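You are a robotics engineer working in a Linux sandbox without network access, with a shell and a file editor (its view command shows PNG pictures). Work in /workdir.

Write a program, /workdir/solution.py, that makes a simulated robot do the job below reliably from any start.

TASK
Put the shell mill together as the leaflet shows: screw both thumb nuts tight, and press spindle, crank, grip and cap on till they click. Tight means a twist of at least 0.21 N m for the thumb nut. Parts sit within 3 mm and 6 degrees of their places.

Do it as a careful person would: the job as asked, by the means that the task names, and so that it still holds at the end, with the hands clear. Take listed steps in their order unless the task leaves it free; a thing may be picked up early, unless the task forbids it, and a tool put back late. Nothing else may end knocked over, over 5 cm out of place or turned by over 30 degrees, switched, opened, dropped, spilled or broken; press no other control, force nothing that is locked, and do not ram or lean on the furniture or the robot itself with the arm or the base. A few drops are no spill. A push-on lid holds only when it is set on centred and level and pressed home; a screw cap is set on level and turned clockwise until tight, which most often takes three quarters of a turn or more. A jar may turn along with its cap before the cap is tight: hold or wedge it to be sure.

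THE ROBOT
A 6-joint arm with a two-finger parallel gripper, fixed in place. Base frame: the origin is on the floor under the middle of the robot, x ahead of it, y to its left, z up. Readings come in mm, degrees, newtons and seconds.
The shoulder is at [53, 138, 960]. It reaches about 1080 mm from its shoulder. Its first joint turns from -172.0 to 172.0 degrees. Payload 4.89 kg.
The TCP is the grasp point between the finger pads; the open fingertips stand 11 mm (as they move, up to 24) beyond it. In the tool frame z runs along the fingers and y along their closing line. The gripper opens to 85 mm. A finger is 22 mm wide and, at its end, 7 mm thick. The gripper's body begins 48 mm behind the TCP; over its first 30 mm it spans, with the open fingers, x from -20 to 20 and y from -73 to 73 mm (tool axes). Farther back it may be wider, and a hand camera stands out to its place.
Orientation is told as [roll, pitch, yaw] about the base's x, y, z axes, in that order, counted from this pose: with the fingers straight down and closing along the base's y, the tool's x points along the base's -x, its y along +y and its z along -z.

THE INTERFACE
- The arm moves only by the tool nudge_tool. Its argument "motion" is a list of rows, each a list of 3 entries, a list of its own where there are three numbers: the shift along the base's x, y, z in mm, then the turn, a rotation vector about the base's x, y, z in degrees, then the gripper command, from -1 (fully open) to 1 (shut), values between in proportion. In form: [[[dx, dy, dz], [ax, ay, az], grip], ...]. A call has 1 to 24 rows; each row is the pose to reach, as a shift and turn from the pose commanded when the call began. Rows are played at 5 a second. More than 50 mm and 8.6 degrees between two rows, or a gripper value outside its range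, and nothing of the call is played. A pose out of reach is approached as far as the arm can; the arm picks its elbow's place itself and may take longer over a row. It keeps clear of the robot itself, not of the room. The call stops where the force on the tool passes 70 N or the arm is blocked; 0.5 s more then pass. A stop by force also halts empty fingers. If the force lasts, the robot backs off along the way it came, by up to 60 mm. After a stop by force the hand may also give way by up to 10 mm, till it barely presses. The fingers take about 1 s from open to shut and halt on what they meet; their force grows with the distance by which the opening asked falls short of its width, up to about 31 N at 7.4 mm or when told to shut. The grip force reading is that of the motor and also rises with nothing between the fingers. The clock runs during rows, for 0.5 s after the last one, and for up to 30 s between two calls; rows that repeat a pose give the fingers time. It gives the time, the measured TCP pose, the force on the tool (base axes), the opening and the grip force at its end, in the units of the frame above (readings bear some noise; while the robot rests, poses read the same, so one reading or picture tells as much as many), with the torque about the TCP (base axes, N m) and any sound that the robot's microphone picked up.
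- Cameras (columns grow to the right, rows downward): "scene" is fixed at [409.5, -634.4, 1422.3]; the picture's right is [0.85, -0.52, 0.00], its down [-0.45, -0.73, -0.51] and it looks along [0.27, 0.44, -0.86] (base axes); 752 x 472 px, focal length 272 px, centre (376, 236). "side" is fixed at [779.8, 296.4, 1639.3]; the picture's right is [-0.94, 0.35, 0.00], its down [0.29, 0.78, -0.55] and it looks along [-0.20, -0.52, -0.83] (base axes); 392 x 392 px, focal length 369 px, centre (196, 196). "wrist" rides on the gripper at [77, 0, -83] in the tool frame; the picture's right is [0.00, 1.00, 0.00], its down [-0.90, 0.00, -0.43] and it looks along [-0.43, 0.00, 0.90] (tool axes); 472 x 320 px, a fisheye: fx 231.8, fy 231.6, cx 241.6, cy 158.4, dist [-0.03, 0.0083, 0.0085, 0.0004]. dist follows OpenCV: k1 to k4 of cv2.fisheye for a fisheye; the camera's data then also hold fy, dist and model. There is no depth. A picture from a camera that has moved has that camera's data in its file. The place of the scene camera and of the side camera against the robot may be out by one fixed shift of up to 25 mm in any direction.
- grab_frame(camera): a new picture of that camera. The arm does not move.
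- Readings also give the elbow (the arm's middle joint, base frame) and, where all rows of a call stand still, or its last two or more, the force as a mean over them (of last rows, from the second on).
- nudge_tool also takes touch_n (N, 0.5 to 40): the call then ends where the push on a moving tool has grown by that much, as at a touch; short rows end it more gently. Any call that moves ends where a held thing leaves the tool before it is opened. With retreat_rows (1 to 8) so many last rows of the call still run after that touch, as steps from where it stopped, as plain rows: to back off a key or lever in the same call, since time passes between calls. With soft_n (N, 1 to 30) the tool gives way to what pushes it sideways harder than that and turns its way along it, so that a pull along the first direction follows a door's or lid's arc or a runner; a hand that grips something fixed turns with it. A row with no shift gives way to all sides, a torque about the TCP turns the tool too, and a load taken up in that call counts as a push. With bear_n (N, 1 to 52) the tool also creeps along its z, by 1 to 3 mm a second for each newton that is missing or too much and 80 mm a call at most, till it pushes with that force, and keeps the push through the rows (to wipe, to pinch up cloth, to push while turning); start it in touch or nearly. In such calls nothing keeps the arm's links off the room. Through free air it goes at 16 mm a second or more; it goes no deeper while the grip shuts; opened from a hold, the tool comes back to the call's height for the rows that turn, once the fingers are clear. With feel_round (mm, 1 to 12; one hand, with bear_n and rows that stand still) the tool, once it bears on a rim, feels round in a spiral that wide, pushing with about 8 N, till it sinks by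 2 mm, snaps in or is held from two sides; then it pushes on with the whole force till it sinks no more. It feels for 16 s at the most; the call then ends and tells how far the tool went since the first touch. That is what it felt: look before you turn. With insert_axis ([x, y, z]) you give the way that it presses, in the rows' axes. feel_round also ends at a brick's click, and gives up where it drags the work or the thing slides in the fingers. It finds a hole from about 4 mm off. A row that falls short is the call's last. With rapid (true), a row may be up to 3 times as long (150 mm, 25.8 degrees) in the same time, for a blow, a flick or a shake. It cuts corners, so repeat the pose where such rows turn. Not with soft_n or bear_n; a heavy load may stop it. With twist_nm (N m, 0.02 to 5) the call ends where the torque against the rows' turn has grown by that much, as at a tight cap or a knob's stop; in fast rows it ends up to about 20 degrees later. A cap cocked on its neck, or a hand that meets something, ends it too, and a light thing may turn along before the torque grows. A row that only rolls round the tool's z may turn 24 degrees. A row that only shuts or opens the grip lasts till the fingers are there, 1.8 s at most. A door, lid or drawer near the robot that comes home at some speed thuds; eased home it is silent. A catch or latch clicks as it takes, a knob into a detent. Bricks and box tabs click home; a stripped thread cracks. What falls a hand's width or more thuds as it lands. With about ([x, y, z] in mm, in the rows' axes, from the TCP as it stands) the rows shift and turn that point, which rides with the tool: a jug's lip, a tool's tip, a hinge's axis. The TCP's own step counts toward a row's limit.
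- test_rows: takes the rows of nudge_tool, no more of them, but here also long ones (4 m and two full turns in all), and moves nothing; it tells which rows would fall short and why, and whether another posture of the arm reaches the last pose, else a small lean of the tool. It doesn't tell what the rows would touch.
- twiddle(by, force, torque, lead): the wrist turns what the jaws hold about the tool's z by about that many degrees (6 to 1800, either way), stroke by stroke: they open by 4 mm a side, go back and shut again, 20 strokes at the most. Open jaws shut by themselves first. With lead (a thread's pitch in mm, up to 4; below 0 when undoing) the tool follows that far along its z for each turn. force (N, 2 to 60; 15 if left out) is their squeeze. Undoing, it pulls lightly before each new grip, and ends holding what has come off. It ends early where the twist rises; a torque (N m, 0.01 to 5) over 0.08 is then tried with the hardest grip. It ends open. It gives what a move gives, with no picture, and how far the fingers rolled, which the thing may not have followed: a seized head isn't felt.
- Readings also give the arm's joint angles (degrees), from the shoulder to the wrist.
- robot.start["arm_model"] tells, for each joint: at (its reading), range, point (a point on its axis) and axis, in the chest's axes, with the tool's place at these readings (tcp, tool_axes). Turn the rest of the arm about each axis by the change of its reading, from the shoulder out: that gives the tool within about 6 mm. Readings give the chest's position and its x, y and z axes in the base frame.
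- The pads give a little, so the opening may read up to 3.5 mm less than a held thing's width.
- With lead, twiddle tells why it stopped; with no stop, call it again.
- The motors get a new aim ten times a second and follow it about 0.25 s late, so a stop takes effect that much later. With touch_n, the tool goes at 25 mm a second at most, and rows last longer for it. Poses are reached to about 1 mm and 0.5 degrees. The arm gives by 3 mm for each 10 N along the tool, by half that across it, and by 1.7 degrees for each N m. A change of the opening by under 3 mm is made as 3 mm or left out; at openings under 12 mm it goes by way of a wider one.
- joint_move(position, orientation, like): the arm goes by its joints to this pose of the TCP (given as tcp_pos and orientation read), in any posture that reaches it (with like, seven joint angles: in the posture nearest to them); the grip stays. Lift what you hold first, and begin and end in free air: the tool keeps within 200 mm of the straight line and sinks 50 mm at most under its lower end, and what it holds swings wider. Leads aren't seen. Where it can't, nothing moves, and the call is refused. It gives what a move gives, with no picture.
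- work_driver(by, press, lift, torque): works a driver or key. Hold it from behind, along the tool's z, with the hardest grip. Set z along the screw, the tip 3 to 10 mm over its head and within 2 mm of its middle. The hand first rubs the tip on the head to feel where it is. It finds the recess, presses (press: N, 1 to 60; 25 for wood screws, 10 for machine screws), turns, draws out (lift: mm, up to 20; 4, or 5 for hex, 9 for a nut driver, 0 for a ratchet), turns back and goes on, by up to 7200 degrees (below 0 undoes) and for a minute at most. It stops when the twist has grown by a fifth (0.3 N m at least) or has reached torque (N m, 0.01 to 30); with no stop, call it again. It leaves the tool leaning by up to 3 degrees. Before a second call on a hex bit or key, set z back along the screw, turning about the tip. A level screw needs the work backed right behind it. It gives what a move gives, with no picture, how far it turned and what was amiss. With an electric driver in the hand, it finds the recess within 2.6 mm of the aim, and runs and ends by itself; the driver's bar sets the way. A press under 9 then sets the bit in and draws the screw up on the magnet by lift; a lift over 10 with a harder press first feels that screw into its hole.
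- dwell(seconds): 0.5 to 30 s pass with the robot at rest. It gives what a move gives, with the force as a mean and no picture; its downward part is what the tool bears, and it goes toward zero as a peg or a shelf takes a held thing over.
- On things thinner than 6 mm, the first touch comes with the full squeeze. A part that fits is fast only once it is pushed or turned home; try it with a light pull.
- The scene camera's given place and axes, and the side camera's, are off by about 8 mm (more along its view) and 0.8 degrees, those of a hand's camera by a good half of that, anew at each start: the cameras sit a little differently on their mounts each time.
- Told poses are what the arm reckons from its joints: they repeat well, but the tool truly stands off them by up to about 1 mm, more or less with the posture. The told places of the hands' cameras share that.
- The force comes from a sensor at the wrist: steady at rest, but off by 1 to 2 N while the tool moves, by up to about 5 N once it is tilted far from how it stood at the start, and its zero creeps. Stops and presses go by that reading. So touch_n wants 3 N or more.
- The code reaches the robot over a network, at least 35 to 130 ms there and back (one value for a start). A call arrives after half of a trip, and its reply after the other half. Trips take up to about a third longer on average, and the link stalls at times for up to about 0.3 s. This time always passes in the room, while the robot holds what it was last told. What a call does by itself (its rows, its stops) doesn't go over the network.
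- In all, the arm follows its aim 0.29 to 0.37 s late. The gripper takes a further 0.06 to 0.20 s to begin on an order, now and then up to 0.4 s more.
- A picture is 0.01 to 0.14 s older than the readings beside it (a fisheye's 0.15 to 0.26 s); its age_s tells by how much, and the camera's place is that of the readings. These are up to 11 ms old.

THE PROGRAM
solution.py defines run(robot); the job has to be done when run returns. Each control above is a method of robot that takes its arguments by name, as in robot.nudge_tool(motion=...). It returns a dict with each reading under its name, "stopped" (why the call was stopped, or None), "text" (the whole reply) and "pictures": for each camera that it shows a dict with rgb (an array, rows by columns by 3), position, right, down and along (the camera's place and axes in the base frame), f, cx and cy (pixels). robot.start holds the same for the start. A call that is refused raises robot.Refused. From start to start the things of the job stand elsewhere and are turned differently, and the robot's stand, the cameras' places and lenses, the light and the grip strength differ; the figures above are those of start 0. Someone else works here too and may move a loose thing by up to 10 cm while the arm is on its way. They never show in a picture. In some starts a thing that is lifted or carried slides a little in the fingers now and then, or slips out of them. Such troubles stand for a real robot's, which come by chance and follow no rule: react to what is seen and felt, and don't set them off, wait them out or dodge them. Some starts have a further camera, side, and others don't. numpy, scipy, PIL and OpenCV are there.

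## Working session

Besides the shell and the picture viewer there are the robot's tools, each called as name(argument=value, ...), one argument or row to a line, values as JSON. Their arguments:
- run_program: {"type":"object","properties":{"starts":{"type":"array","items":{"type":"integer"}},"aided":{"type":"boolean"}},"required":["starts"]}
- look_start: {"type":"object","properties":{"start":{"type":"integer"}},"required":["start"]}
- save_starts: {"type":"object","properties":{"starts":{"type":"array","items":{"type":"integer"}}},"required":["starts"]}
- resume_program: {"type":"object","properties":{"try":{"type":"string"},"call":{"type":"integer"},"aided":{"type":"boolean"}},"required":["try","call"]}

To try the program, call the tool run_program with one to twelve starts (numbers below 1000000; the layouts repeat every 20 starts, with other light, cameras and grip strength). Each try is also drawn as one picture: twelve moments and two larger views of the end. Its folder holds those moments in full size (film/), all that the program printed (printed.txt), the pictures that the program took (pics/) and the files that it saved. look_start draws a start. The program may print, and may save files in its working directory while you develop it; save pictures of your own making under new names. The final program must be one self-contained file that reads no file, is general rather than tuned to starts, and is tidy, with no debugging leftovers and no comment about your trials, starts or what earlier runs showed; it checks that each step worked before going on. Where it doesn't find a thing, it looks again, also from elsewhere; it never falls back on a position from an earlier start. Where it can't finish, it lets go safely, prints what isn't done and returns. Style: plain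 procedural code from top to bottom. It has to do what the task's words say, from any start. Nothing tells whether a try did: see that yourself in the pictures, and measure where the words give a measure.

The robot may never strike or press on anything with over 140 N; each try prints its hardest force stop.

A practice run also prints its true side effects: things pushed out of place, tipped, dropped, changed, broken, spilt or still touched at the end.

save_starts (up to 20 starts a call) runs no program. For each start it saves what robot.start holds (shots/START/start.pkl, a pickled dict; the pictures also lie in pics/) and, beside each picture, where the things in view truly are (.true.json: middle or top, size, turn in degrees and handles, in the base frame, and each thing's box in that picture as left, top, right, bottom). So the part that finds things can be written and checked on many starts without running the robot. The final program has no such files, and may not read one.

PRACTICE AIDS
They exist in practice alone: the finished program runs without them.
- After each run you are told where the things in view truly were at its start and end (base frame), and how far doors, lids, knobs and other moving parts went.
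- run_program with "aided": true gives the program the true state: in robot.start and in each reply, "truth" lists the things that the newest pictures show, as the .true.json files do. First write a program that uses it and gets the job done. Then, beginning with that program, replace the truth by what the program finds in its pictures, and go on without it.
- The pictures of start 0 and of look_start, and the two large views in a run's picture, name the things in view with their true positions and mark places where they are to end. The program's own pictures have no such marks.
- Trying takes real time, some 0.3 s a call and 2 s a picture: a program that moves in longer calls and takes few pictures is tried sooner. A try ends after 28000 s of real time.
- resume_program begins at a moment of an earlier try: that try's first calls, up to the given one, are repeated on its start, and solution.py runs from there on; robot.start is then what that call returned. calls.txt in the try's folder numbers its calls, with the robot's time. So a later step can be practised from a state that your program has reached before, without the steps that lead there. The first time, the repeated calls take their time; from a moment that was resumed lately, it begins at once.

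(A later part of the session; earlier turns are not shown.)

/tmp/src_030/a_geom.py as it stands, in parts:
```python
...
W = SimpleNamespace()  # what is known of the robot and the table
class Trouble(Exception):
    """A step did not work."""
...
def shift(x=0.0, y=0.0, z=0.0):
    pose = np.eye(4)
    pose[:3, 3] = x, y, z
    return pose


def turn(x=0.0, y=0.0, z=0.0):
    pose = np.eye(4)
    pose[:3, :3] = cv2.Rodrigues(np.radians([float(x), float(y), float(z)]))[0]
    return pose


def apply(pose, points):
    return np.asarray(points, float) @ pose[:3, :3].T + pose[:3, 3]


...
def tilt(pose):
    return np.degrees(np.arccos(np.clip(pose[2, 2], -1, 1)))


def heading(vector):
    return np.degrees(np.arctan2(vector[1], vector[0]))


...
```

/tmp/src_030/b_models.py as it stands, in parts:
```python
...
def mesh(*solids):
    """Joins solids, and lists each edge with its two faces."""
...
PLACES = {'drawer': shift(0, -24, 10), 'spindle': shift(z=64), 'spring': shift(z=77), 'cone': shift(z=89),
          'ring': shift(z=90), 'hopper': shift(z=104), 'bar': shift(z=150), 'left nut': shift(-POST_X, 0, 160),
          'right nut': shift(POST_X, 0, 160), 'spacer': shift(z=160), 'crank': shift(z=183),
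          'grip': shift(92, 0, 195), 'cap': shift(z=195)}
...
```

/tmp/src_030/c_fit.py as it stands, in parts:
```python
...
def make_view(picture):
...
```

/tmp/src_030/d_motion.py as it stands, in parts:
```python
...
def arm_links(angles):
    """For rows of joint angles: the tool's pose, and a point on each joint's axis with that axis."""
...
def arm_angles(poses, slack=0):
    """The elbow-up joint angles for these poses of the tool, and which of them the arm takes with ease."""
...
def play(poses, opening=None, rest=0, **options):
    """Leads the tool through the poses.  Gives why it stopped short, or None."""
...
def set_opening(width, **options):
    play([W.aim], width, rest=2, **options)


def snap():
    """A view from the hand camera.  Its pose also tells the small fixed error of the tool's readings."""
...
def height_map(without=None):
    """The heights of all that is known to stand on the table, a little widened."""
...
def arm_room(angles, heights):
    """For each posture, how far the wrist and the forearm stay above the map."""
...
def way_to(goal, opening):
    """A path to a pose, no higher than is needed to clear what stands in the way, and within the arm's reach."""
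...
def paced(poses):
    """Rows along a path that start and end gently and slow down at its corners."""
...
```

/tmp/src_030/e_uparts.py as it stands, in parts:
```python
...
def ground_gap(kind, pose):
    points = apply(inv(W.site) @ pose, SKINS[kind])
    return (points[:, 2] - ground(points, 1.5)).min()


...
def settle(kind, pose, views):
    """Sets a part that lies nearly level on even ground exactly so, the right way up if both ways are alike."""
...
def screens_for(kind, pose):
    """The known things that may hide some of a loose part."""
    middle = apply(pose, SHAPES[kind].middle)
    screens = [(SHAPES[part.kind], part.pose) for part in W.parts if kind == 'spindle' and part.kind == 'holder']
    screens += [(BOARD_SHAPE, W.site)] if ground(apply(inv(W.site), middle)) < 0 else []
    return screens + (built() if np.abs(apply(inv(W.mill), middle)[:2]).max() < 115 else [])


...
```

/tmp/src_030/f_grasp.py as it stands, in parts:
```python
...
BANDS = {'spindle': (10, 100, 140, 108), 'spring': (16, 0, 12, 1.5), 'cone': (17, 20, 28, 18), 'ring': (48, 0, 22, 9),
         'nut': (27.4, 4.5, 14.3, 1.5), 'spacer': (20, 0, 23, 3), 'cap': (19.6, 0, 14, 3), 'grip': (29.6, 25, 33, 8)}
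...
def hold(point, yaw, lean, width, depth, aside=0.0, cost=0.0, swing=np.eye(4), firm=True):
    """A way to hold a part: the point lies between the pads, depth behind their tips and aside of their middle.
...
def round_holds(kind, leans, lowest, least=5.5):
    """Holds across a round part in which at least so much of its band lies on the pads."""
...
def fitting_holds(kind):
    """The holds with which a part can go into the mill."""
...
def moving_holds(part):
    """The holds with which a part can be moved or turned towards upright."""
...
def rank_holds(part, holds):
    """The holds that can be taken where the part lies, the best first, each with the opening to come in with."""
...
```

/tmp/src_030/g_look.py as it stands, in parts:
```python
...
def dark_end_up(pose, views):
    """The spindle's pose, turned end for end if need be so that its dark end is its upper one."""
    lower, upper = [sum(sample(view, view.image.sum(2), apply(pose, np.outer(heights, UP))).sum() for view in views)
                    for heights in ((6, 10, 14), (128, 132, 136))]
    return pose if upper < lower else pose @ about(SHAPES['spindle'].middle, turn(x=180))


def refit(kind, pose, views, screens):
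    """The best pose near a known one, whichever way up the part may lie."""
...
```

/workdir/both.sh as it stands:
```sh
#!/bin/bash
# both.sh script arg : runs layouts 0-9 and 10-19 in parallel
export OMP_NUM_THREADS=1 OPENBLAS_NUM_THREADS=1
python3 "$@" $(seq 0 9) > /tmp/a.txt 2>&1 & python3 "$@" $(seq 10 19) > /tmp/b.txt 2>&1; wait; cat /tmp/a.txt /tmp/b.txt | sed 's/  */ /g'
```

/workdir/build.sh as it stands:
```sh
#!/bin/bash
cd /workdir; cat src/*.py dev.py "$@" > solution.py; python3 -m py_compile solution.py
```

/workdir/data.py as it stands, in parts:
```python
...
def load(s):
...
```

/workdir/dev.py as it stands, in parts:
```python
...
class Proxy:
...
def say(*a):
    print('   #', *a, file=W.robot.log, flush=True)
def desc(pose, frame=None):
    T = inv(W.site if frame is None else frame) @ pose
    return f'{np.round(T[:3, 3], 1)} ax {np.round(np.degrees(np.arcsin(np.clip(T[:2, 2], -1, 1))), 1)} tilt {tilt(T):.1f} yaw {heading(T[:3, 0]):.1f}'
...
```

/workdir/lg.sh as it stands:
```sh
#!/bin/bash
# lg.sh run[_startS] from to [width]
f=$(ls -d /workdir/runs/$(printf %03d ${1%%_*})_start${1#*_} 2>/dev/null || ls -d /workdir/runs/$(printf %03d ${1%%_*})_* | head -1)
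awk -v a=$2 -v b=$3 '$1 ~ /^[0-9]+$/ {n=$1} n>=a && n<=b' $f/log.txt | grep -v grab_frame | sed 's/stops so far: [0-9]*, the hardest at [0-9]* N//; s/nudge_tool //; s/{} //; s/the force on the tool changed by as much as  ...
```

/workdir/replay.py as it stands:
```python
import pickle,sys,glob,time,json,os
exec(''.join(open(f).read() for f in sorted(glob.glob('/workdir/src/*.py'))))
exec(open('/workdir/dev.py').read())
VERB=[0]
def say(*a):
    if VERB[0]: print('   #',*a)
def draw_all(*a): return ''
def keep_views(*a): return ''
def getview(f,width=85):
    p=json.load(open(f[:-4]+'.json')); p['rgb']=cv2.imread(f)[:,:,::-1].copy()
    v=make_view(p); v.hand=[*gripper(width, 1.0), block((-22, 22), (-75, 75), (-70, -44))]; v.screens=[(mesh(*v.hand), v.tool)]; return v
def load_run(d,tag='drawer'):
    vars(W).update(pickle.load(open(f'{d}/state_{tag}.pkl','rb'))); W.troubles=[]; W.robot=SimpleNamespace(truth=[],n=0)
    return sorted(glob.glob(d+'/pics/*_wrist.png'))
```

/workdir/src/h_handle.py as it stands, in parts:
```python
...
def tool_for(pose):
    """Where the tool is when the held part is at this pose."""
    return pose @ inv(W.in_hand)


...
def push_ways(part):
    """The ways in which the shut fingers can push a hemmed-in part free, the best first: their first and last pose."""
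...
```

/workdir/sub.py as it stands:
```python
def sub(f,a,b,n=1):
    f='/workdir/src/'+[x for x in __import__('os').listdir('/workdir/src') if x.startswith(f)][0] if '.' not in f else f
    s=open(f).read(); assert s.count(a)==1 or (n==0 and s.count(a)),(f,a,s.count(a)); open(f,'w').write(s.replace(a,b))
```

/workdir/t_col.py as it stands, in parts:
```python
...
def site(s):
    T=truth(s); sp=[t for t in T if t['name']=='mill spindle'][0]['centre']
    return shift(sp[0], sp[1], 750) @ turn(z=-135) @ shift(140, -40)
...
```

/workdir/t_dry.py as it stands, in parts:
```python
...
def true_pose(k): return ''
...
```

```bash
cd /workdir; ./rep.sh 30 | grep -v "set down crank\|check drawer" | cut -c1-160
```

```text
== start1 The mill is put together. 
   45 set down cap [-159. -67. 0.] ax [0. 0.] tilt 0.0 yaw 30.0 hand tilt 0
   246 push nut [ 21.21 -21.21 0. ] [335.4 -0.2 25.5] ax [0. 0.] tilt 180.0 yaw 135.0 [('nut', [355.2, -19.5, -2.6], 0, 51.0), ('nut', [269.6, -42.9, 7.4], 0
   351 set down spacer [193.9 -49.4 1.6] ax [-4.5 -7.8] tilt 9.0 yaw -150.3 hand tilt 56
   459 check grip 0.79 2.7 0.7 TRUTH-off [-1.1 0.1 1.4] tilt 0
== start13 The mill is put together. 
   47 slid 8.3 0 0.64 0.68
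   265 stopped in row 5: the held thing left the tool; the commanded pose is now the measured one
   265 TROUBLE Trouble('the nut did not come up')
   315 stopped: it turns too hard, or the strokes slip, at about 0.36 N m
   426 set down grip [ 257. -115. 0.] ax [-0. -0.] tilt 0.0 yaw -120.0 hand tilt 65
   459 check grip 0.64 2.1 4.1 TRUTH-off [0.3 0.6 0.5] tilt 0
== start19 Gave up: the fingers have no room at the spindle. Not done: spindle, spring, cone, ring, hopper, bar, left nut, right nut, spacer, crank, grip, cap. 
   75 stopped in row 9: the held thing left the tool; the commanded pose is now the measured one
   75 TROUBLE Trouble('stopped in row 9: the held thing left the tool; the commanded pose is now the measured one')
   91 set down spindle [-188.9 -119. 5. ] ax [-14.9 75.1] tilt 90.0 yaw -165.1 hand tilt 10
   92 stopped in row 6: the held thing left the tool; the commanded pose is now the measured one
   92 TROUBLE Trouble('stopped in row 6: the held thing left the tool; the commanded pose is now the measured one')
   101 TROUBLE Trouble('the fingers have no room at the spindle')
   105 TROUBLE Trouble('the fingers have no room at the spindle')
   109 examine spindle [-120.5 -39.2 7.1] ax [17. 73.] tilt 90.4 yaw -18.2 [0.89 0.83] gap 1.1 TRUTH-off [ 0.3 1.2 -2.5] tilt 90
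   109 TROUBLE Trouble('the fingers have no room at the spindle')
   113 TROUBLE Trouble('the fingers have no room at the spindle')
   117 TROUBLE Trouble('the fingers have no room at the spindle')
   121 TROUBLE Trouble('the fingers have no room at the spindle')
   125 TROUBLE Trouble('the fingers have no room at the spindle')
   129 TROUBLE Trouble('the fingers have no room at the spindle')
   133 TROUBLE Trouble('the fingers have no room at the spindle')
== start2 The mill is put together. 
   45 set down ring [-175. -83. 0.] ax [ 0. -0.] tilt 0.0 yaw 30.0 hand tilt 0
   300 stopped: it turns too hard, or the strokes slip, at about 0.40 N m
== start51 The mill is put together. 
   45 set down cone [-159. -83. 0.] ax [-0. 0.] tilt 0.0 yaw -0.0 hand tilt 0
   144 slid 1.2 0 0.54 0.44
   172 slid 4.0 0 0.58 0.45
   172 mill [ 1.4 -0. 0. ] ax [ 0. -0.] tilt 0.0 yaw -0.3 False 0.41
   303 stopped: it turns too hard, or the strokes slip, at about 0.40 N m
   413 check grip 0.62 3.0 1.8 TRUTH-off [-0.3 -0.2 0.9] tilt 0
== start54 The mill is put together. 
   48 slid 3.8 0 0.68 0.69
   183 slid 8.7 0 0.92 0.84
   207 stopped in row 6: the held thing left the tool; the commanded pose is now the measured one
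   207 TROUBLE Trouble('stopped in row 6: the held thing left the tool; the commanded pose is now the measured one')
== start61 The mill is put together. 
   45 set down cap [-159. -67. 0.] ax [-0. 0.] tilt 0.0 yaw 30.0 hand tilt 0
   280 push nut [ 21.21 -21.21 -0. ] [337.7 -0.1 25.5] ax [0. 0.] tilt 180.0 yaw 135.0 [('nut', [358.9, -19.6, -3.7], 0, 51.0), ('nut', [-49.8, 0.4, 167.3], 
   352 set down spacer [193.6 -65.9 1. ] ax [-3. -5.2] tilt 6.0 yaw -150.1 hand tilt 59
== start63 The mill is put together. 
   45 stopped in row 7: the held thing left the tool; the commanded pose is now the measured one
   45 TROUBLE Trouble('the drawer did not come up')
   77 slid 6.9 0 0.69 0.62
   131 set down spring [-159. -115. 0.] ax [ 0. -0.] tilt 0.0 yaw 0.0 hand tilt 20
   184 check cone 0.53 1.2 4.6 TRUTH-off [ 1.5 -0.9 -0.3] tilt 0
   318 mill [-2.1 1. 0. ] ax [ 0. -0.] tilt 0.0 yaw -0.1 True 0.44
   414 stopped in row 6: the held thing left the tool; the commanded pose is now the measured one
   414 TROUBLE Trouble('stopped in row 6: the held thing left the tool; the commanded pose is now the measured one')
   431 HEARD thud
   431 stopped in row 6: the held thing left the tool; the commanded pose is now the measured one
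   431 TROUBLE Trouble('stopped in row 6: the held thing left the tool; the commanded pose is now the measured one')
   482 set down grip [ 275.9 -128.1 2.3] ax [-8.5 -8.5] tilt 12.0 yaw -150.3 hand tilt 68
== start67 The mill is put together. 
   119 examine cone [-318.4 20.7 12. ] ax [ 9.7 80.3] tilt 89.5 yaw 4.4 [0.17 0.18] gap -3.7 TRUTH-off [ 55.3 -66.2 1. ] tilt 0
   119 TROUBLE Lost('the cone is not where it was seen')
   172 mill [ 2.7 -0.6 0. ] ax [ 0. -0.] tilt 0.0 yaw -0.8 False 0.49
   219 stopped in row 3: the held thing left the tool; the commanded pose is now the measured one
   221 TROUBLE Trouble('the bar could not be gripped')
   233 set down bar [-223. -67. 0.] ax [0. 0.] tilt 0.0 yaw -150.0 hand tilt 0
== start68 The mill is put together. 
   45 set down ring [-159. -115. 0.] ax [ 0. -0.] tilt 0.0 yaw 0.0 hand tilt 0
   304 stopped: it turns too hard, or the strokes slip, at about 0.39 N m
   410 set down grip [ 257. -115. 0.] ax [0. 0.] tilt 0.0 yaw -150.0 hand tilt 65
   426 stopped in row 8: the held thing left the tool; the commanded pose is now the measured one
   426 TROUBLE Trouble('the grip did not come up')
== start72 The mill is put together. 
   96 examine spring [-298. 27.8 8.1] ax [ 42.2 -47.6] tilt 87.2 yaw -68.2 [0.12 0.09] gap 0.0 TRUTH-off [ 88. -20.4 -2.3] tilt 0
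   96 TROUBLE Lost('the spring is not where it was seen')
   416 check grip 0.65 2.4 6.1 TRUTH-off [-0.5 -0.6 1.1] tilt 0
== start74 The mill is put together. 
   129 on spring 28.2 probes 7
   176 mill [-0.8 0.6 0. ] ax [-0. -0.] tilt 0.0 yaw 0.5 False 0.46
   411 stopped in row 22: the arm was blocked (hand on something outside); the commanded pose is now the measured one
   411 TROUBLE Trouble('stopped in row 22: the arm was blocked (hand on something outside); the commanded pose is now the measured one')
```

```bash
cd /workdir && ./lg.sh 30_74 404 418 260; echo; ./lg.sh 30_19 68 101 200; cat > exp1.py <<'EOF'
def run(robot):
    print(robot.start['text'])
    for c in ('scene', 'side'):
        try: robot.grab_frame(camera=c)
        except Exception as e: print(e)
EOF
./build.sh exp1.py
```

```text
405 10 t 1238.4 p [ 2.7 33.7 283.8] F [-1.1 -0.2 -0.2] T [-0.14, 0.11, 0.07] w 84.9 0.1 
 # DONE crank 
407 18 t 1243.0 p [427.5 57.8 70.5] F [-1.1 -0.2 -0.6] T [-0.09, 0.09, 0.07] w 84.9 0.1 
409 12 t 1246.4 p [399.9 21.8 77.4] F [ 0.4 0.6 -0.7] T [0.07, -0.01, -0.01] w 85.1 0.1 
 # examine grip [428. 32.6 1.2] ax [-78.5 -2.1] tilt 78.7 yaw 166.2 [0.88 0.86] gap 0.4 TRUTH-off [ 0.6 -0.5 -0.8] tilt 80 
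 # take grip [ 0. 0. 29.] 345 20 hand tilt 60 45.6 3.9
411 22 t 1256.1 p [369.1 19.5 63.9] F [0.2 1.8 0.7] T [0.21, 0.03, -0.22] w 46.0 0.0 the wrist leant on something, up to 76 N | hardest press of base, trunk or arm so far: 76 N | stopped in row 22: the arm was blocked (hand on something outside); the commanded
 # TROUBLE Trouble('stopped in row 22: the arm was blocked (hand on something outside); the commanded pose is now the measured one')
412 12 t 1259.3 p [393.7 42.8 79.1] F [-0.2 0.5 -0.1] T [0.01, 0.06, -0.03] w 46.0 0.0 hardest press of base, trunk or arm so far: 76 N
414 15 t 1263.3 p [410.7 7.2 77.2] F [ 0.6 0.4 -0.4] T [0.08, -0.07, -0.02] w 46.0 0.0 hardest press of base, trunk or arm so far: 76 N
 # examine grip [428.3 32.3 1. ] ax [-78.8 -2.7] tilt 79.1 yaw -167.9 [0.87 0.76] gap 0.1 TRUTH-off [ 0.2 0.1 -0.4] tilt 80 
 # take grip [ 0. 0. 29.] 345 20 hand tilt 60 45.6 3.9
416 21 t 1271.0 p [353.6 22.2 40.6] F [0.5 1.8 1. ] T [0.21, -0.04, -0.24] w 46.0 0.1 the wrist leant on something, up to 29 N | hardest press of base, trunk or arm so far: 76 N
 # still there 0.91 [-0.06 0.33 -0.01]
418 8 {'touch_n': 8} t 1273.4 p [385.4 27.1 21.8] F [-0. 1.7 1. ] T [0.2, -0.02, -0.19] w 46.0 0.2 the wrist leant on something, up to 9 N | hardest press of base, trunk or arm so far: 76 N

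68 7 t 162.6 p [-141.9 40.4 177.7] F [ 0.1 -0.6 0.4] T [-0.05, -0.06, 0.0] w 26.4 0.0 
 # still there 0.87 [-0.1 0.02 0. ]
70 8 {'touch_n': 8} t 165.1 p [-141.9 40.3 140.3] F [-0.5 -0.2 0.7] T [-0.06, 0.03, 0.01] w 26.4 0.0 
71 4 {'touch_n': 6} t 166.6 p [-141.9 40.1 132.4] F [ 0.1 -0.4 1. ] T [-0.03, -0.05, 0.02] w 26.4 0.0 
72 3 {'soft_n': 8} t 168.6 p [-142.1 40.1 132.4] F [-0.4 -0.6 1.1] T [-0.08, -0.04, 0.02] w 9.9 32.1 
 # in hand spindle [-0.6 -0.1 -0. ] [-0. 0.7 -0. ] 0.72 TRUTH-off [ 0.5 0. -0.9] tilt 0
74 8 t 171.1 p [-141.8 40.2 172.2] F [-0.6 -0.6 -0.6] T [-0.09, 0.02, -0.01] w 9.9 33.4 
75 16 t 173.5 p [-29. 9. 320.6] F [-0.5 -0.1 0.5] T [-0.05, 0.04, 0.01] w 0.0 24.6 stopped in row 9: the held thing left the tool; the commanded pose is now the measured one
 # TROUBLE Trouble('stopped in row 9: the held thing left the tool; the commanded pose is now the measured one')
76 3 t 174.9 p [-29. 8.9 320.3] F [-0.5 -0.4 0.6] T [-0.07, 0.01, 0.01] w 0.0 24.5 
77 8 t 177.3 p [ 1. -65. 284.1] F [0.4 0.1 0.8] T [0.05, -0.03, 0.01] w 85.2 0.1 
79 10 t 180.2 p [ 1.8 31. 293. ] F [-1.1 -0. 0.9] T [-0.12, 0.09, 0.05] w 85.2 0.0 
 # fallen odds spindle 173.37712182050683 
 # fallen spindle [-133.1 -8.4 2.9] ax [28.8 60.9] tilt 86.3 yaw -7.0 44 0.73 [0.69] TRUTH-off [-1.3 2.3 -3.4] tilt 90 
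81 10 t 186.4 p [-97.9 85.4 146. ] F [-0.8 -0. 1.2] T [-0.1, 0.04, 0.05] w 85.2 0.1 
83 15 t 190.4 p [-144.6 26.2 139.3] F [-0. 0.1 0.4] T [0.01, 0.02, 0.01] w 85.2 0.1 
 # examine spindle [-134. -7.4 6.4] ax [28.3 61.7] tilt 90.2 yaw 152.0 [0.75 0.75] gap 1.0 TRUTH-off [ 0.2 0.9 -2. ] tilt 90 
 # take spindle [ 0. 0. 120.] 315 80 hand tilt 16 26 26.4
85 11 t 199.8 p [-82.6 118.5 72.4] F [-1. -0.1 1. ] T [-0.12, 0.07, 0.05] w 26.4 0.0 
 # still there 0.72 [ 1.21 -0.1 0. ]
87 8 {'touch_n': 8} t 202.3 p [-78.6 109.2 36.6] F [-0.8 0.4 1.3] T [-0.05, 0.1, 0.03] w 26.4 0.1 
88 4 {'touch_n': 6} t 203.9 p [-78. 107.4 28.8] F [-1.5 0.4 1.1] T [-0.09, 0.14, 0.04] w 26.4 0.1 
89 3 {'soft_n': 8} t 205.7 p [-78. 107.4 28.8] F [-1.3 0.5 1.2] T [-0.07, 0.15, 0.03] w 9.6 32.8 
 # in hand spindle [-0.5 0.3 1.5] [-0.3 -1.5 0.4] 0.79 TRUTH-off [ 1.1 0. -2. ] tilt 90
91 8 t 208.2 p [-78.1 107.1 69.7] F [-1.3 0.6 -0.1] T [-0.08, 0.15, 0.01] w 8.7 32.6 
 # set down spindle [-188.9 -119. 5. ] ax [-14.9 75.1] tilt 90.0 yaw -165.1 hand tilt 10
92 11 t 210.7 p [-159.7 48.9 71.7] F [-0.7 -0.1 1. ] T [-0.08, 0.04, -0.01] w 0.0 26.7 stopped in row 6: the held thing left the tool; the commanded pose is now the measured one
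 # TROUBLE Trouble('stopped in row 6: the held thing left the tool; the commanded pose is now the measured one')
93 3 t 212.1 p [-159.6 48.8 71.8] F [-0.9 0.1 1. ] T [-0.08, 0.08, -0.01] w 0.0 26.6 
94 14 t 215.7 p [ 2. -65.3 283.3] F [-0.4 -0.3 0.5] T [-0.05, 0.02, -0.01] w 85.2 0.0 
96 10 t 218.7 p [ 1.5 31.3 292.9] F [-1.3 0.3 1.2] T [-0.1, 0.13, 0.06] w 85.2 0.1 
 # fallen odds spindle 199.0323972973 
 # fallen spindle [-119.5 -39.8 6.6] ax [16.8 73.2] tilt 90.5 yaw -17.2 70 0.87 [0.71] TRUTH-off [-0.4 1.6 -1.8] tilt 90 
98 10 t 224.9 p [-97.9 59.7 144.2] F [-1.2 0.1 1.3] T [-0.14, 0.08, 0.06] w 85.2 0.1 
100 15 t 228.9 p [-145. 0.4 137.4] F [-0.2 -0.2 0.8] T [0.0, -0.01, 0.02] w 85.2 0.1 
 # examine spindle [-120.4 -39.1 6.3] ax [17. 73.] tilt 90.4 yaw -18.0 [0.93 0.79] gap 0.4 TRUTH-off [ 0.3 1.1 -1.7] tilt 90 
 # TROUBLE Trouble('the fingers have no room at the spindle')
```

resume_program(
  try="030_start74",
  call=411,
  aided=false,
)

```text
start 74: the program ran to its end; ended at 1256 s after 2 calls; force stops 0; side effects: none; picture: runs/031_start74/film.png
truly, at the start (base frame, mm): mill drawer middle [798.0, 12.0, 773.0], turned -110.0 degrees; coil spring middle [696.0, -441.0, 746.0], turned 179.0 degrees; cone burr middle [598.0, -93.0, 764.0], turned -19.0 degrees; ring burr middle [896.0, -59.0, 751.0], turned 139.0 degrees; red hopper middle [535.0, -508.0, 773.0], turned 20.0 degrees; bridge bar middle [453.0, -403.0, 755.0], turned -135.0 degrees; blue spacer middle [309.0, -424.0, 762.0], turned 56.0 degrees; mill spindle middle [750.0, -255.0, 821.0], turned -135.0 degrees; thumb nut middle [390.0, -496.0, 757.0], turned 12.0 degrees; thumb nut middle [331.0, -525.0, 752.0], turned -52.0 degrees; crank arm middle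 [361.0, -359.0, 759.0], turned -33.0 degrees; crank grip middle [352.0, -635.0, 754.0], turned 132.0 degrees; spindle cap middle [635.0, -55.0, 758.0], turned -151.0 degrees
truly, at the end (base frame, mm): mill drawer middle [606.0, -308.0, 785.0], turned -135.0 degrees; ring burr middle [623.0, -325.0, 851.0], turned -101.0 degrees; red hopper middle [623.0, -324.0, 877.0], turned -28.0 degrees; bridge bar middle [622.0, -325.0, 905.0], turned 45.0 degrees; blue spacer middle [623.0, -325.0, 922.0], turned 78.0 degrees; mill spindle middle [622.0, -325.0, 886.0], turned -151.0 degrees; thumb nut middle [659.0, -289.0, 917.0], turned -19.0 degrees; thumb nut middle [586.0, -362.0, 917.0], turned 33.0 degrees; crank arm middle [590.0, -357.0, 949.0], turned -136.0 degrees; crank grip middle [352.0, -635.0, 754.0], turned 132.0 degrees; spindle cap middle [635.0, -55.0, 758.0], turned -151.0 degrees; straining cloth middle [367.0, -793.0, 760.0], its own corners [[383.0, -729.0, 741.0], [301.0, -789.0, 741.0], [327.0, -864.0, 741.0], [476.0, -766.0, 741.0]], 29% lying open; mill box middle [622.0, -325.0, 839.0], turned -135.0 degrees; white board middle [587.0, -290.0, 759.0], turned -135.0 degrees
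time: 1256.1
tcp_pos: [371.8, -597.9, 813.5]
orientation: [-38.3, 46.0, 7.1]
contact_force: [1.1, -1.4, 0.7]
torque: [0.21, 0.03, -0.22]
width: 46.0
grasp_force: 0.1
joint angles: [-58.0, 49.0, 0.0, 102.5, 182.1, 140.6, -96.6]
elbow: [236.1, -267.9, 1238.9]
joints allow a turn about the tool's z of: [270.0, -80.0]
the wrist leant on something, up to 76 N
chest position: [0.0, -0.0, 960.1]
chest axes: [[1.0, 0.0001, 0.0], [-0.0001, 1.0, 0.0], [0.0, 0.0, 1.0]]
hardest press of base, trunk or arm so far: 76 N
stops so far: 1
stopped in row 22: the arm was blocked (hand on something outside); the commanded pose is now the measured one
```

```bash
cd /workdir && ls runs/031_start74/pics runs/031_start74/film; cat > t_x.py <<'EOF'
from replay import *
load_run('runs/030_start74','crank')
a=np.array([[-58.0, 49.0, 102.5, 182.1, 140.6, -96.6]]); t,P,A=arm_links(a); H=height_map()
print(np.round(apply(inv(W.site),P[0])), np.round(A[0]@W.site[:3,:3],2), desc(t[0]), arm_room(a,H), arm_angles(t))
EOF
python3 t_x.py
```

```text
runs/031_start74/film:
00_0s.png
01_42s.png
02_94s.png
03_144s.png
04_186s.png
05_261s.png
06_328s.png
07_454s.png
08_603s.png
09_957s.png
10_1177s.png
11_1256s.png

runs/031_start74/pics:
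463_scene.json
463_scene.png
464_side.json
464_side.png
[[ 173. -626.  210.]
 [  38. -597.  210.]
 [ 235. -312.  489.]
 [ 275. -129.  145.]
 [ 151. -102.  145.]
 [ 252.   -3.  141.]] [[-0.   -0.    1.  ]
 [-0.98  0.22 -0.  ]
 [-0.98  0.22 -0.  ]
 [ 0.98 -0.22  0.  ]
 [-0.19 -0.84 -0.51]
 [ 0.82  0.15 -0.55]] [369.5  18.3  63.5] ax [55.5  8.5] tilt 123.1 yaw -37.3 [73.06] (array([[-58. ,  49. , 102.5, 182.1, 140.6, -96.6]]), array([ True]))
```

View /workdir/runs/031_start74/film.png

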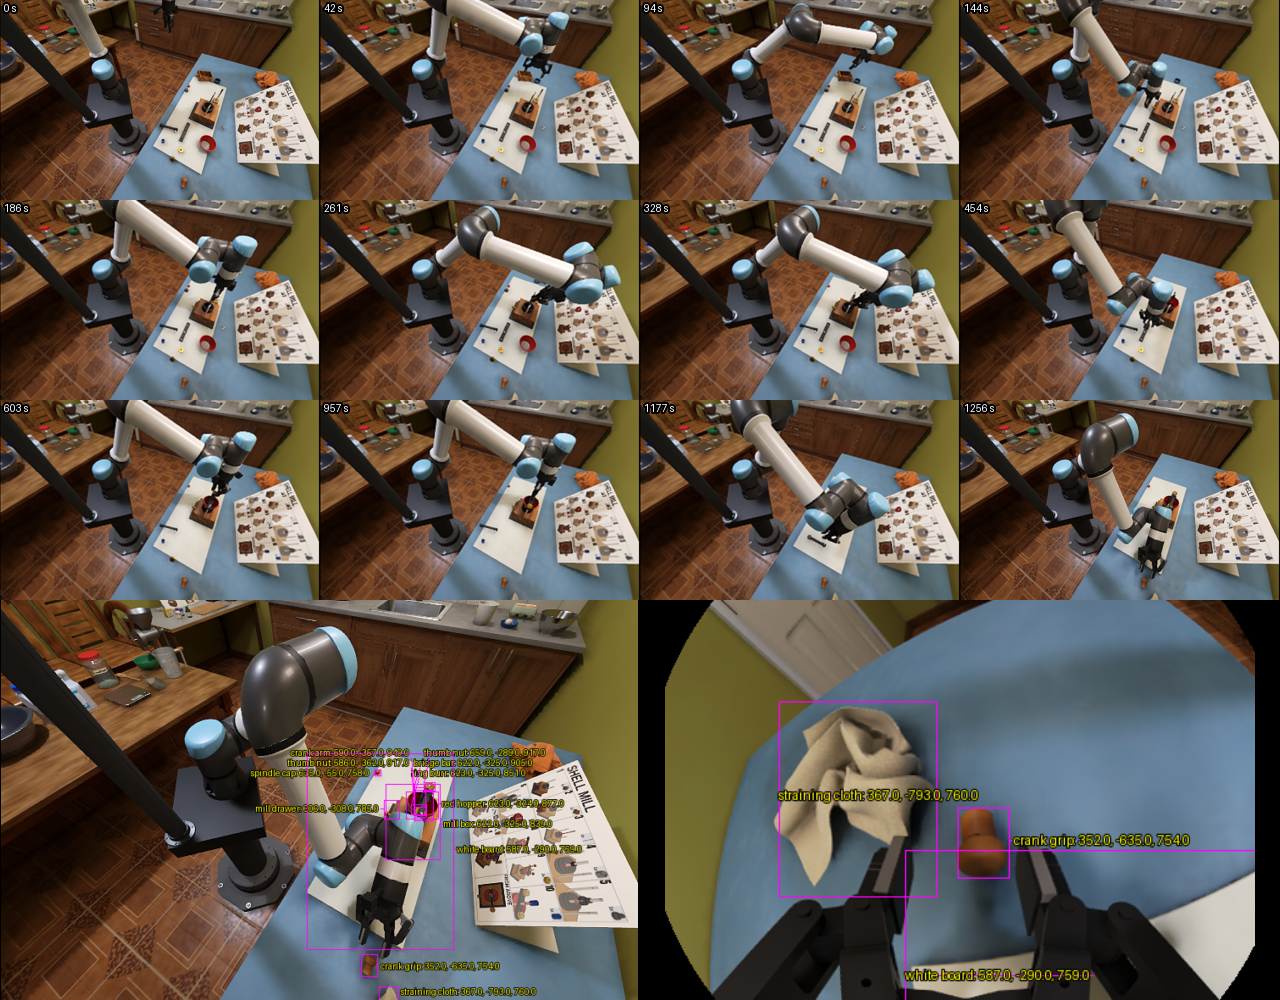

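```bash
cd /workdir && cat > /tmp/p4.py <<'EOF'
from sub import sub
sub('d_','''    wrist = tools[:, :3, 3] - 142 * tools[:, :3, 2]
    joints = [wrist, points[:, 5], points[:, 4],''','''    wrist = tools[:, :3, 3] - WRIST * tools[:, :3, 2]
    joints = [points[:, 5], wrist, points[:, 4],''')
sub('d_','''    wrists = poses[:, :3, 3] - 240 * poses[:, :3, 2]''','''    wrists = poses[:, :3, 3] - WRIST * poses[:, :3, 2]''')
sub('d_','''that belong to real joints
''','''that belong to real joints
WRIST = 242.0  # how far behind the TCP the last two axes cross
''')
sub('f_','''    if part.kind in BANDS:
        return round_holds(part.kind, (0, 20,''','''    if part.kind == 'spindle' and tilt(part.pose) > 45:
        return [hold((0, 0, 71 + off), yaw + roll, lean, 10, depth, cost=abs(off) / 8 + abs(roll) / 3 + 2 * (4 - depth))
                for off, yaw, roll, lean, depth in product(range(-56, 57, 14), (0, 180), (0, 8, -8), (90, -90), (4, 3, 2))]
    if part.kind in BANDS:
        return round_holds(part.kind, (0, 20,''')
sub('e_uparts','''    """Sets a part that lies nearly level on even ground exactly so, the right way up if both ways are alike."""''','''    """Sets a part that stands nearly level on even ground exactly so, the right way up if both ways are alike.  A
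    round one that lies over is set on the ground, and rolled so that its y axis is level."""''')
sub('e_uparts','''reaches=(3, 2, 1.5))[0]
    return pose
''','''reaches=(3, 2, 1.5))[0]
    elif kind in BANDS:
        pose, gap = pose @ turn(z=heading(pose[2, :2])), ground_gap(kind, pose)
        pose = shift(z=-gap if 0 < gap < 3 else 0) @ pose
    return pose
''')
sub('g_','''    return dark_end_up(pose, views) if kind == 'spindle' else settle(kind, pose, views)''','''    return settle(kind, dark_end_up(pose, views) if kind == 'spindle' else pose, views)''')
EOF
PYTHONPATH=. python3 /tmp/p4.py; ls runs/030_start19/k*; cat > t_x.py <<'EOF'
from replay import *
for f in sorted(glob.glob('runs/030_start19/k*ex*'))[:2]:
    d=pickle.load(open(f,'rb')); vars(W).update(d['W']); W.troubles=[]; part=d['part']
    views=[]
    for lens,h in d['views']:
        v=make_view(lens); v.hand=h; v.screens=[(mesh(*h),v.tool)]; views.append(v)
    part.pose=refit('spindle',part.pose,views,screens_for('spindle',part.pose)); print(f,desc(part.pose))
    for name,hs in (('fit',fitting_holds('spindle')),('move',moving_holds(part))):
        r=rank_holds(part,hs); print(name,len(r),[(g.point[2],g.yaw,round(g.cost,1),o,desc(part.pose@g.pose)) for g,o in r[:2]])
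    print(len(push_ways(part)))
load_run('runs/030_start74','crank')
a=np.array([[-58.0, 49.0, 102.5, 182.1, 140.6, -96.6]]); print(arm_room(a,height_map()))
EOF
python3 t_x.py
```

```text
runs/030_start19/k080_fallen_spindle.pkl
runs/030_start19/k084_ex_spindle.pkl
runs/030_start19/k097_fallen_spindle.pkl
runs/030_start19/k101_ex_spindle.pkl
runs/030_start19/k105_ex_spindle.pkl
runs/030_start19/k109_ex_spindle.pkl
runs/030_start19/k113_ex_spindle.pkl
runs/030_start19/k117_ex_spindle.pkl
runs/030_start19/k121_ex_spindle.pkl
runs/030_start19/k125_ex_spindle.pkl
runs/030_start19/k129_ex_spindle.pkl
runs/030_start19/k133_ex_spindle.pkl
runs/030_start19/k137_ex_spindle.pkl
runs/030_start19/k084_ex_spindle.pkl [-134.    -7.4    5.4] ax [28.3 61.7] tilt 90.2 yaw 60.6
fit 0 []
move 6 [(np.float64(127.0), 172, 9.7, 26, '[-76.2 105.8  25.2] ax [ 6.9 -4. ] tilt 172.0 yaw -118.3'), (np.float64(127.0), 172, 11.7, 26, '[-76.3 105.9  26.2] ax [ 6.9 -4. ] tilt 172.0 yaw -118.3')]
0
runs/030_start19/k101_ex_spindle.pkl [-120.4  -39.1    5.9] ax [17. 73.] tilt 90.4 yaw 72.3
fit 0 []
move 8 [(np.float64(15.0), 172, 13.7, 26, '[-119.   -23.7   28. ] ax [ 7.5 -2.7] tilt 172.0 yaw -107.0'), (np.float64(29.0), 172, 11.9, 26, '[-114.9  -10.4   28. ] ax [ 7.5 -2.7] tilt 172.0 yaw -107.0')]
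0
[-57.18]
```

```bash
cd /workdir && cat exp_drop.py; ./both.sh t_dry.py x | tr '\n' ';'
```

```text
_hover, _recover = hover, recover
def hover(pose):
    name = W.step
    if name in W.to_drop:
        W.to_drop.remove(name)
        r, a = W.dice.uniform(0, 1) ** .8 * 110, W.dice.uniform(-200, 20)
        travel(tool_for(W.mill @ shift(*apply(turn(z=a), (r, 0, 0))) @ pose), rest=0)
        set_opening(W.width + 14); snap()
        say('set DROP', name, round(r), round(a), true_pose(W.held.kind))
        raise Trouble('dropped')
    _hover(pose)
def recover(name, trouble):
    W.count += 1
    if W.count > 5: raise RuntimeError(repr(trouble))
    _recover(name, trouble)
def screw(*a): return True
def run(robot):
    begin(Proxy(robot))
    W.dice = np.random.default_rng(int(abs(robot.start['pictures']['scene']['position'][0]) * 1000))
    names = list(PLACES); first = W.dice.choice([1, 2, 3, 4, 5, 5, 6, 7, 9, 10])
    W.to_drop = [n for n in names[first:] if n != 'right nut']
    try:
        measure_mill(find_board())
        survey()
        for W.step in names:
            W.count = 0
            if W.step != 'right nut': build([W.step])
        print('ALL DONE from', names[first])
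    except Exception as e:
        say('FAILED', traceback.format_exc()); print('FAILED', repr(e), W.step, 'from', names[first])
0 23s rows 3181;;1 36s rows 3405;;2 27s rows 3139;;3 31s rows 3441;;4 23s rows 3309;;5 22s rows 3121;;6 16s rows 3119;;7 14s rows 3221;;8 33s rows 3338;;9 20s rows 2872;;10 28s rows 3143;;11 22s rows 2958;;12 21s rows 2847;;13 36s rows 3297;;14 23s rows 3071;;15 16s rows 2991;;16 19s rows 3182;;17 19s rows 3299;;18 25s rows 3344;;19 20s rows 3036;;
```

```bash
cd /workdir && cat > exp_drop.py <<'EOF'
_hover, _do = hover, do_step
def hover(pose):
    name = W.step
    if name in W.to_drop:
        W.to_drop.remove(name)
        rows = paced(way_to(tool_for(W.mill @ pose), W.opening)); k = int(len(rows) * W.dice.uniform(.2, .8)) + 1
        play(rows[:k]); set_opening(W.width + 14); snap()
        say('set DROP', name, k, len(rows), desc(W.tool @ W.in_hand), true_pose(W.held.kind))
        raise Trouble('dropped')
    _hover(pose)
def do_step(name):
    W.step = name
    if len(W.troubles) > 6: raise RuntimeError(repr(W.troubles[-1]))
    _do(name)
def screw(*a): return True
_run = run
def run(robot):
    W.dice = np.random.default_rng(int(abs(robot.start['pictures']['scene']['position'][0]) * 1000))
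    W.to_drop = [n for n in PLACES if W.dice.uniform() < {'spindle': .7, 'drawer': .3, 'right nut': 0}.get(n, .45)]
    _run(Proxy(robot))
EOF
./build.sh exp_drop.py; rm -rf /tmp/src_032; cp -r src /tmp/src_032
```

```text
(no output)
```

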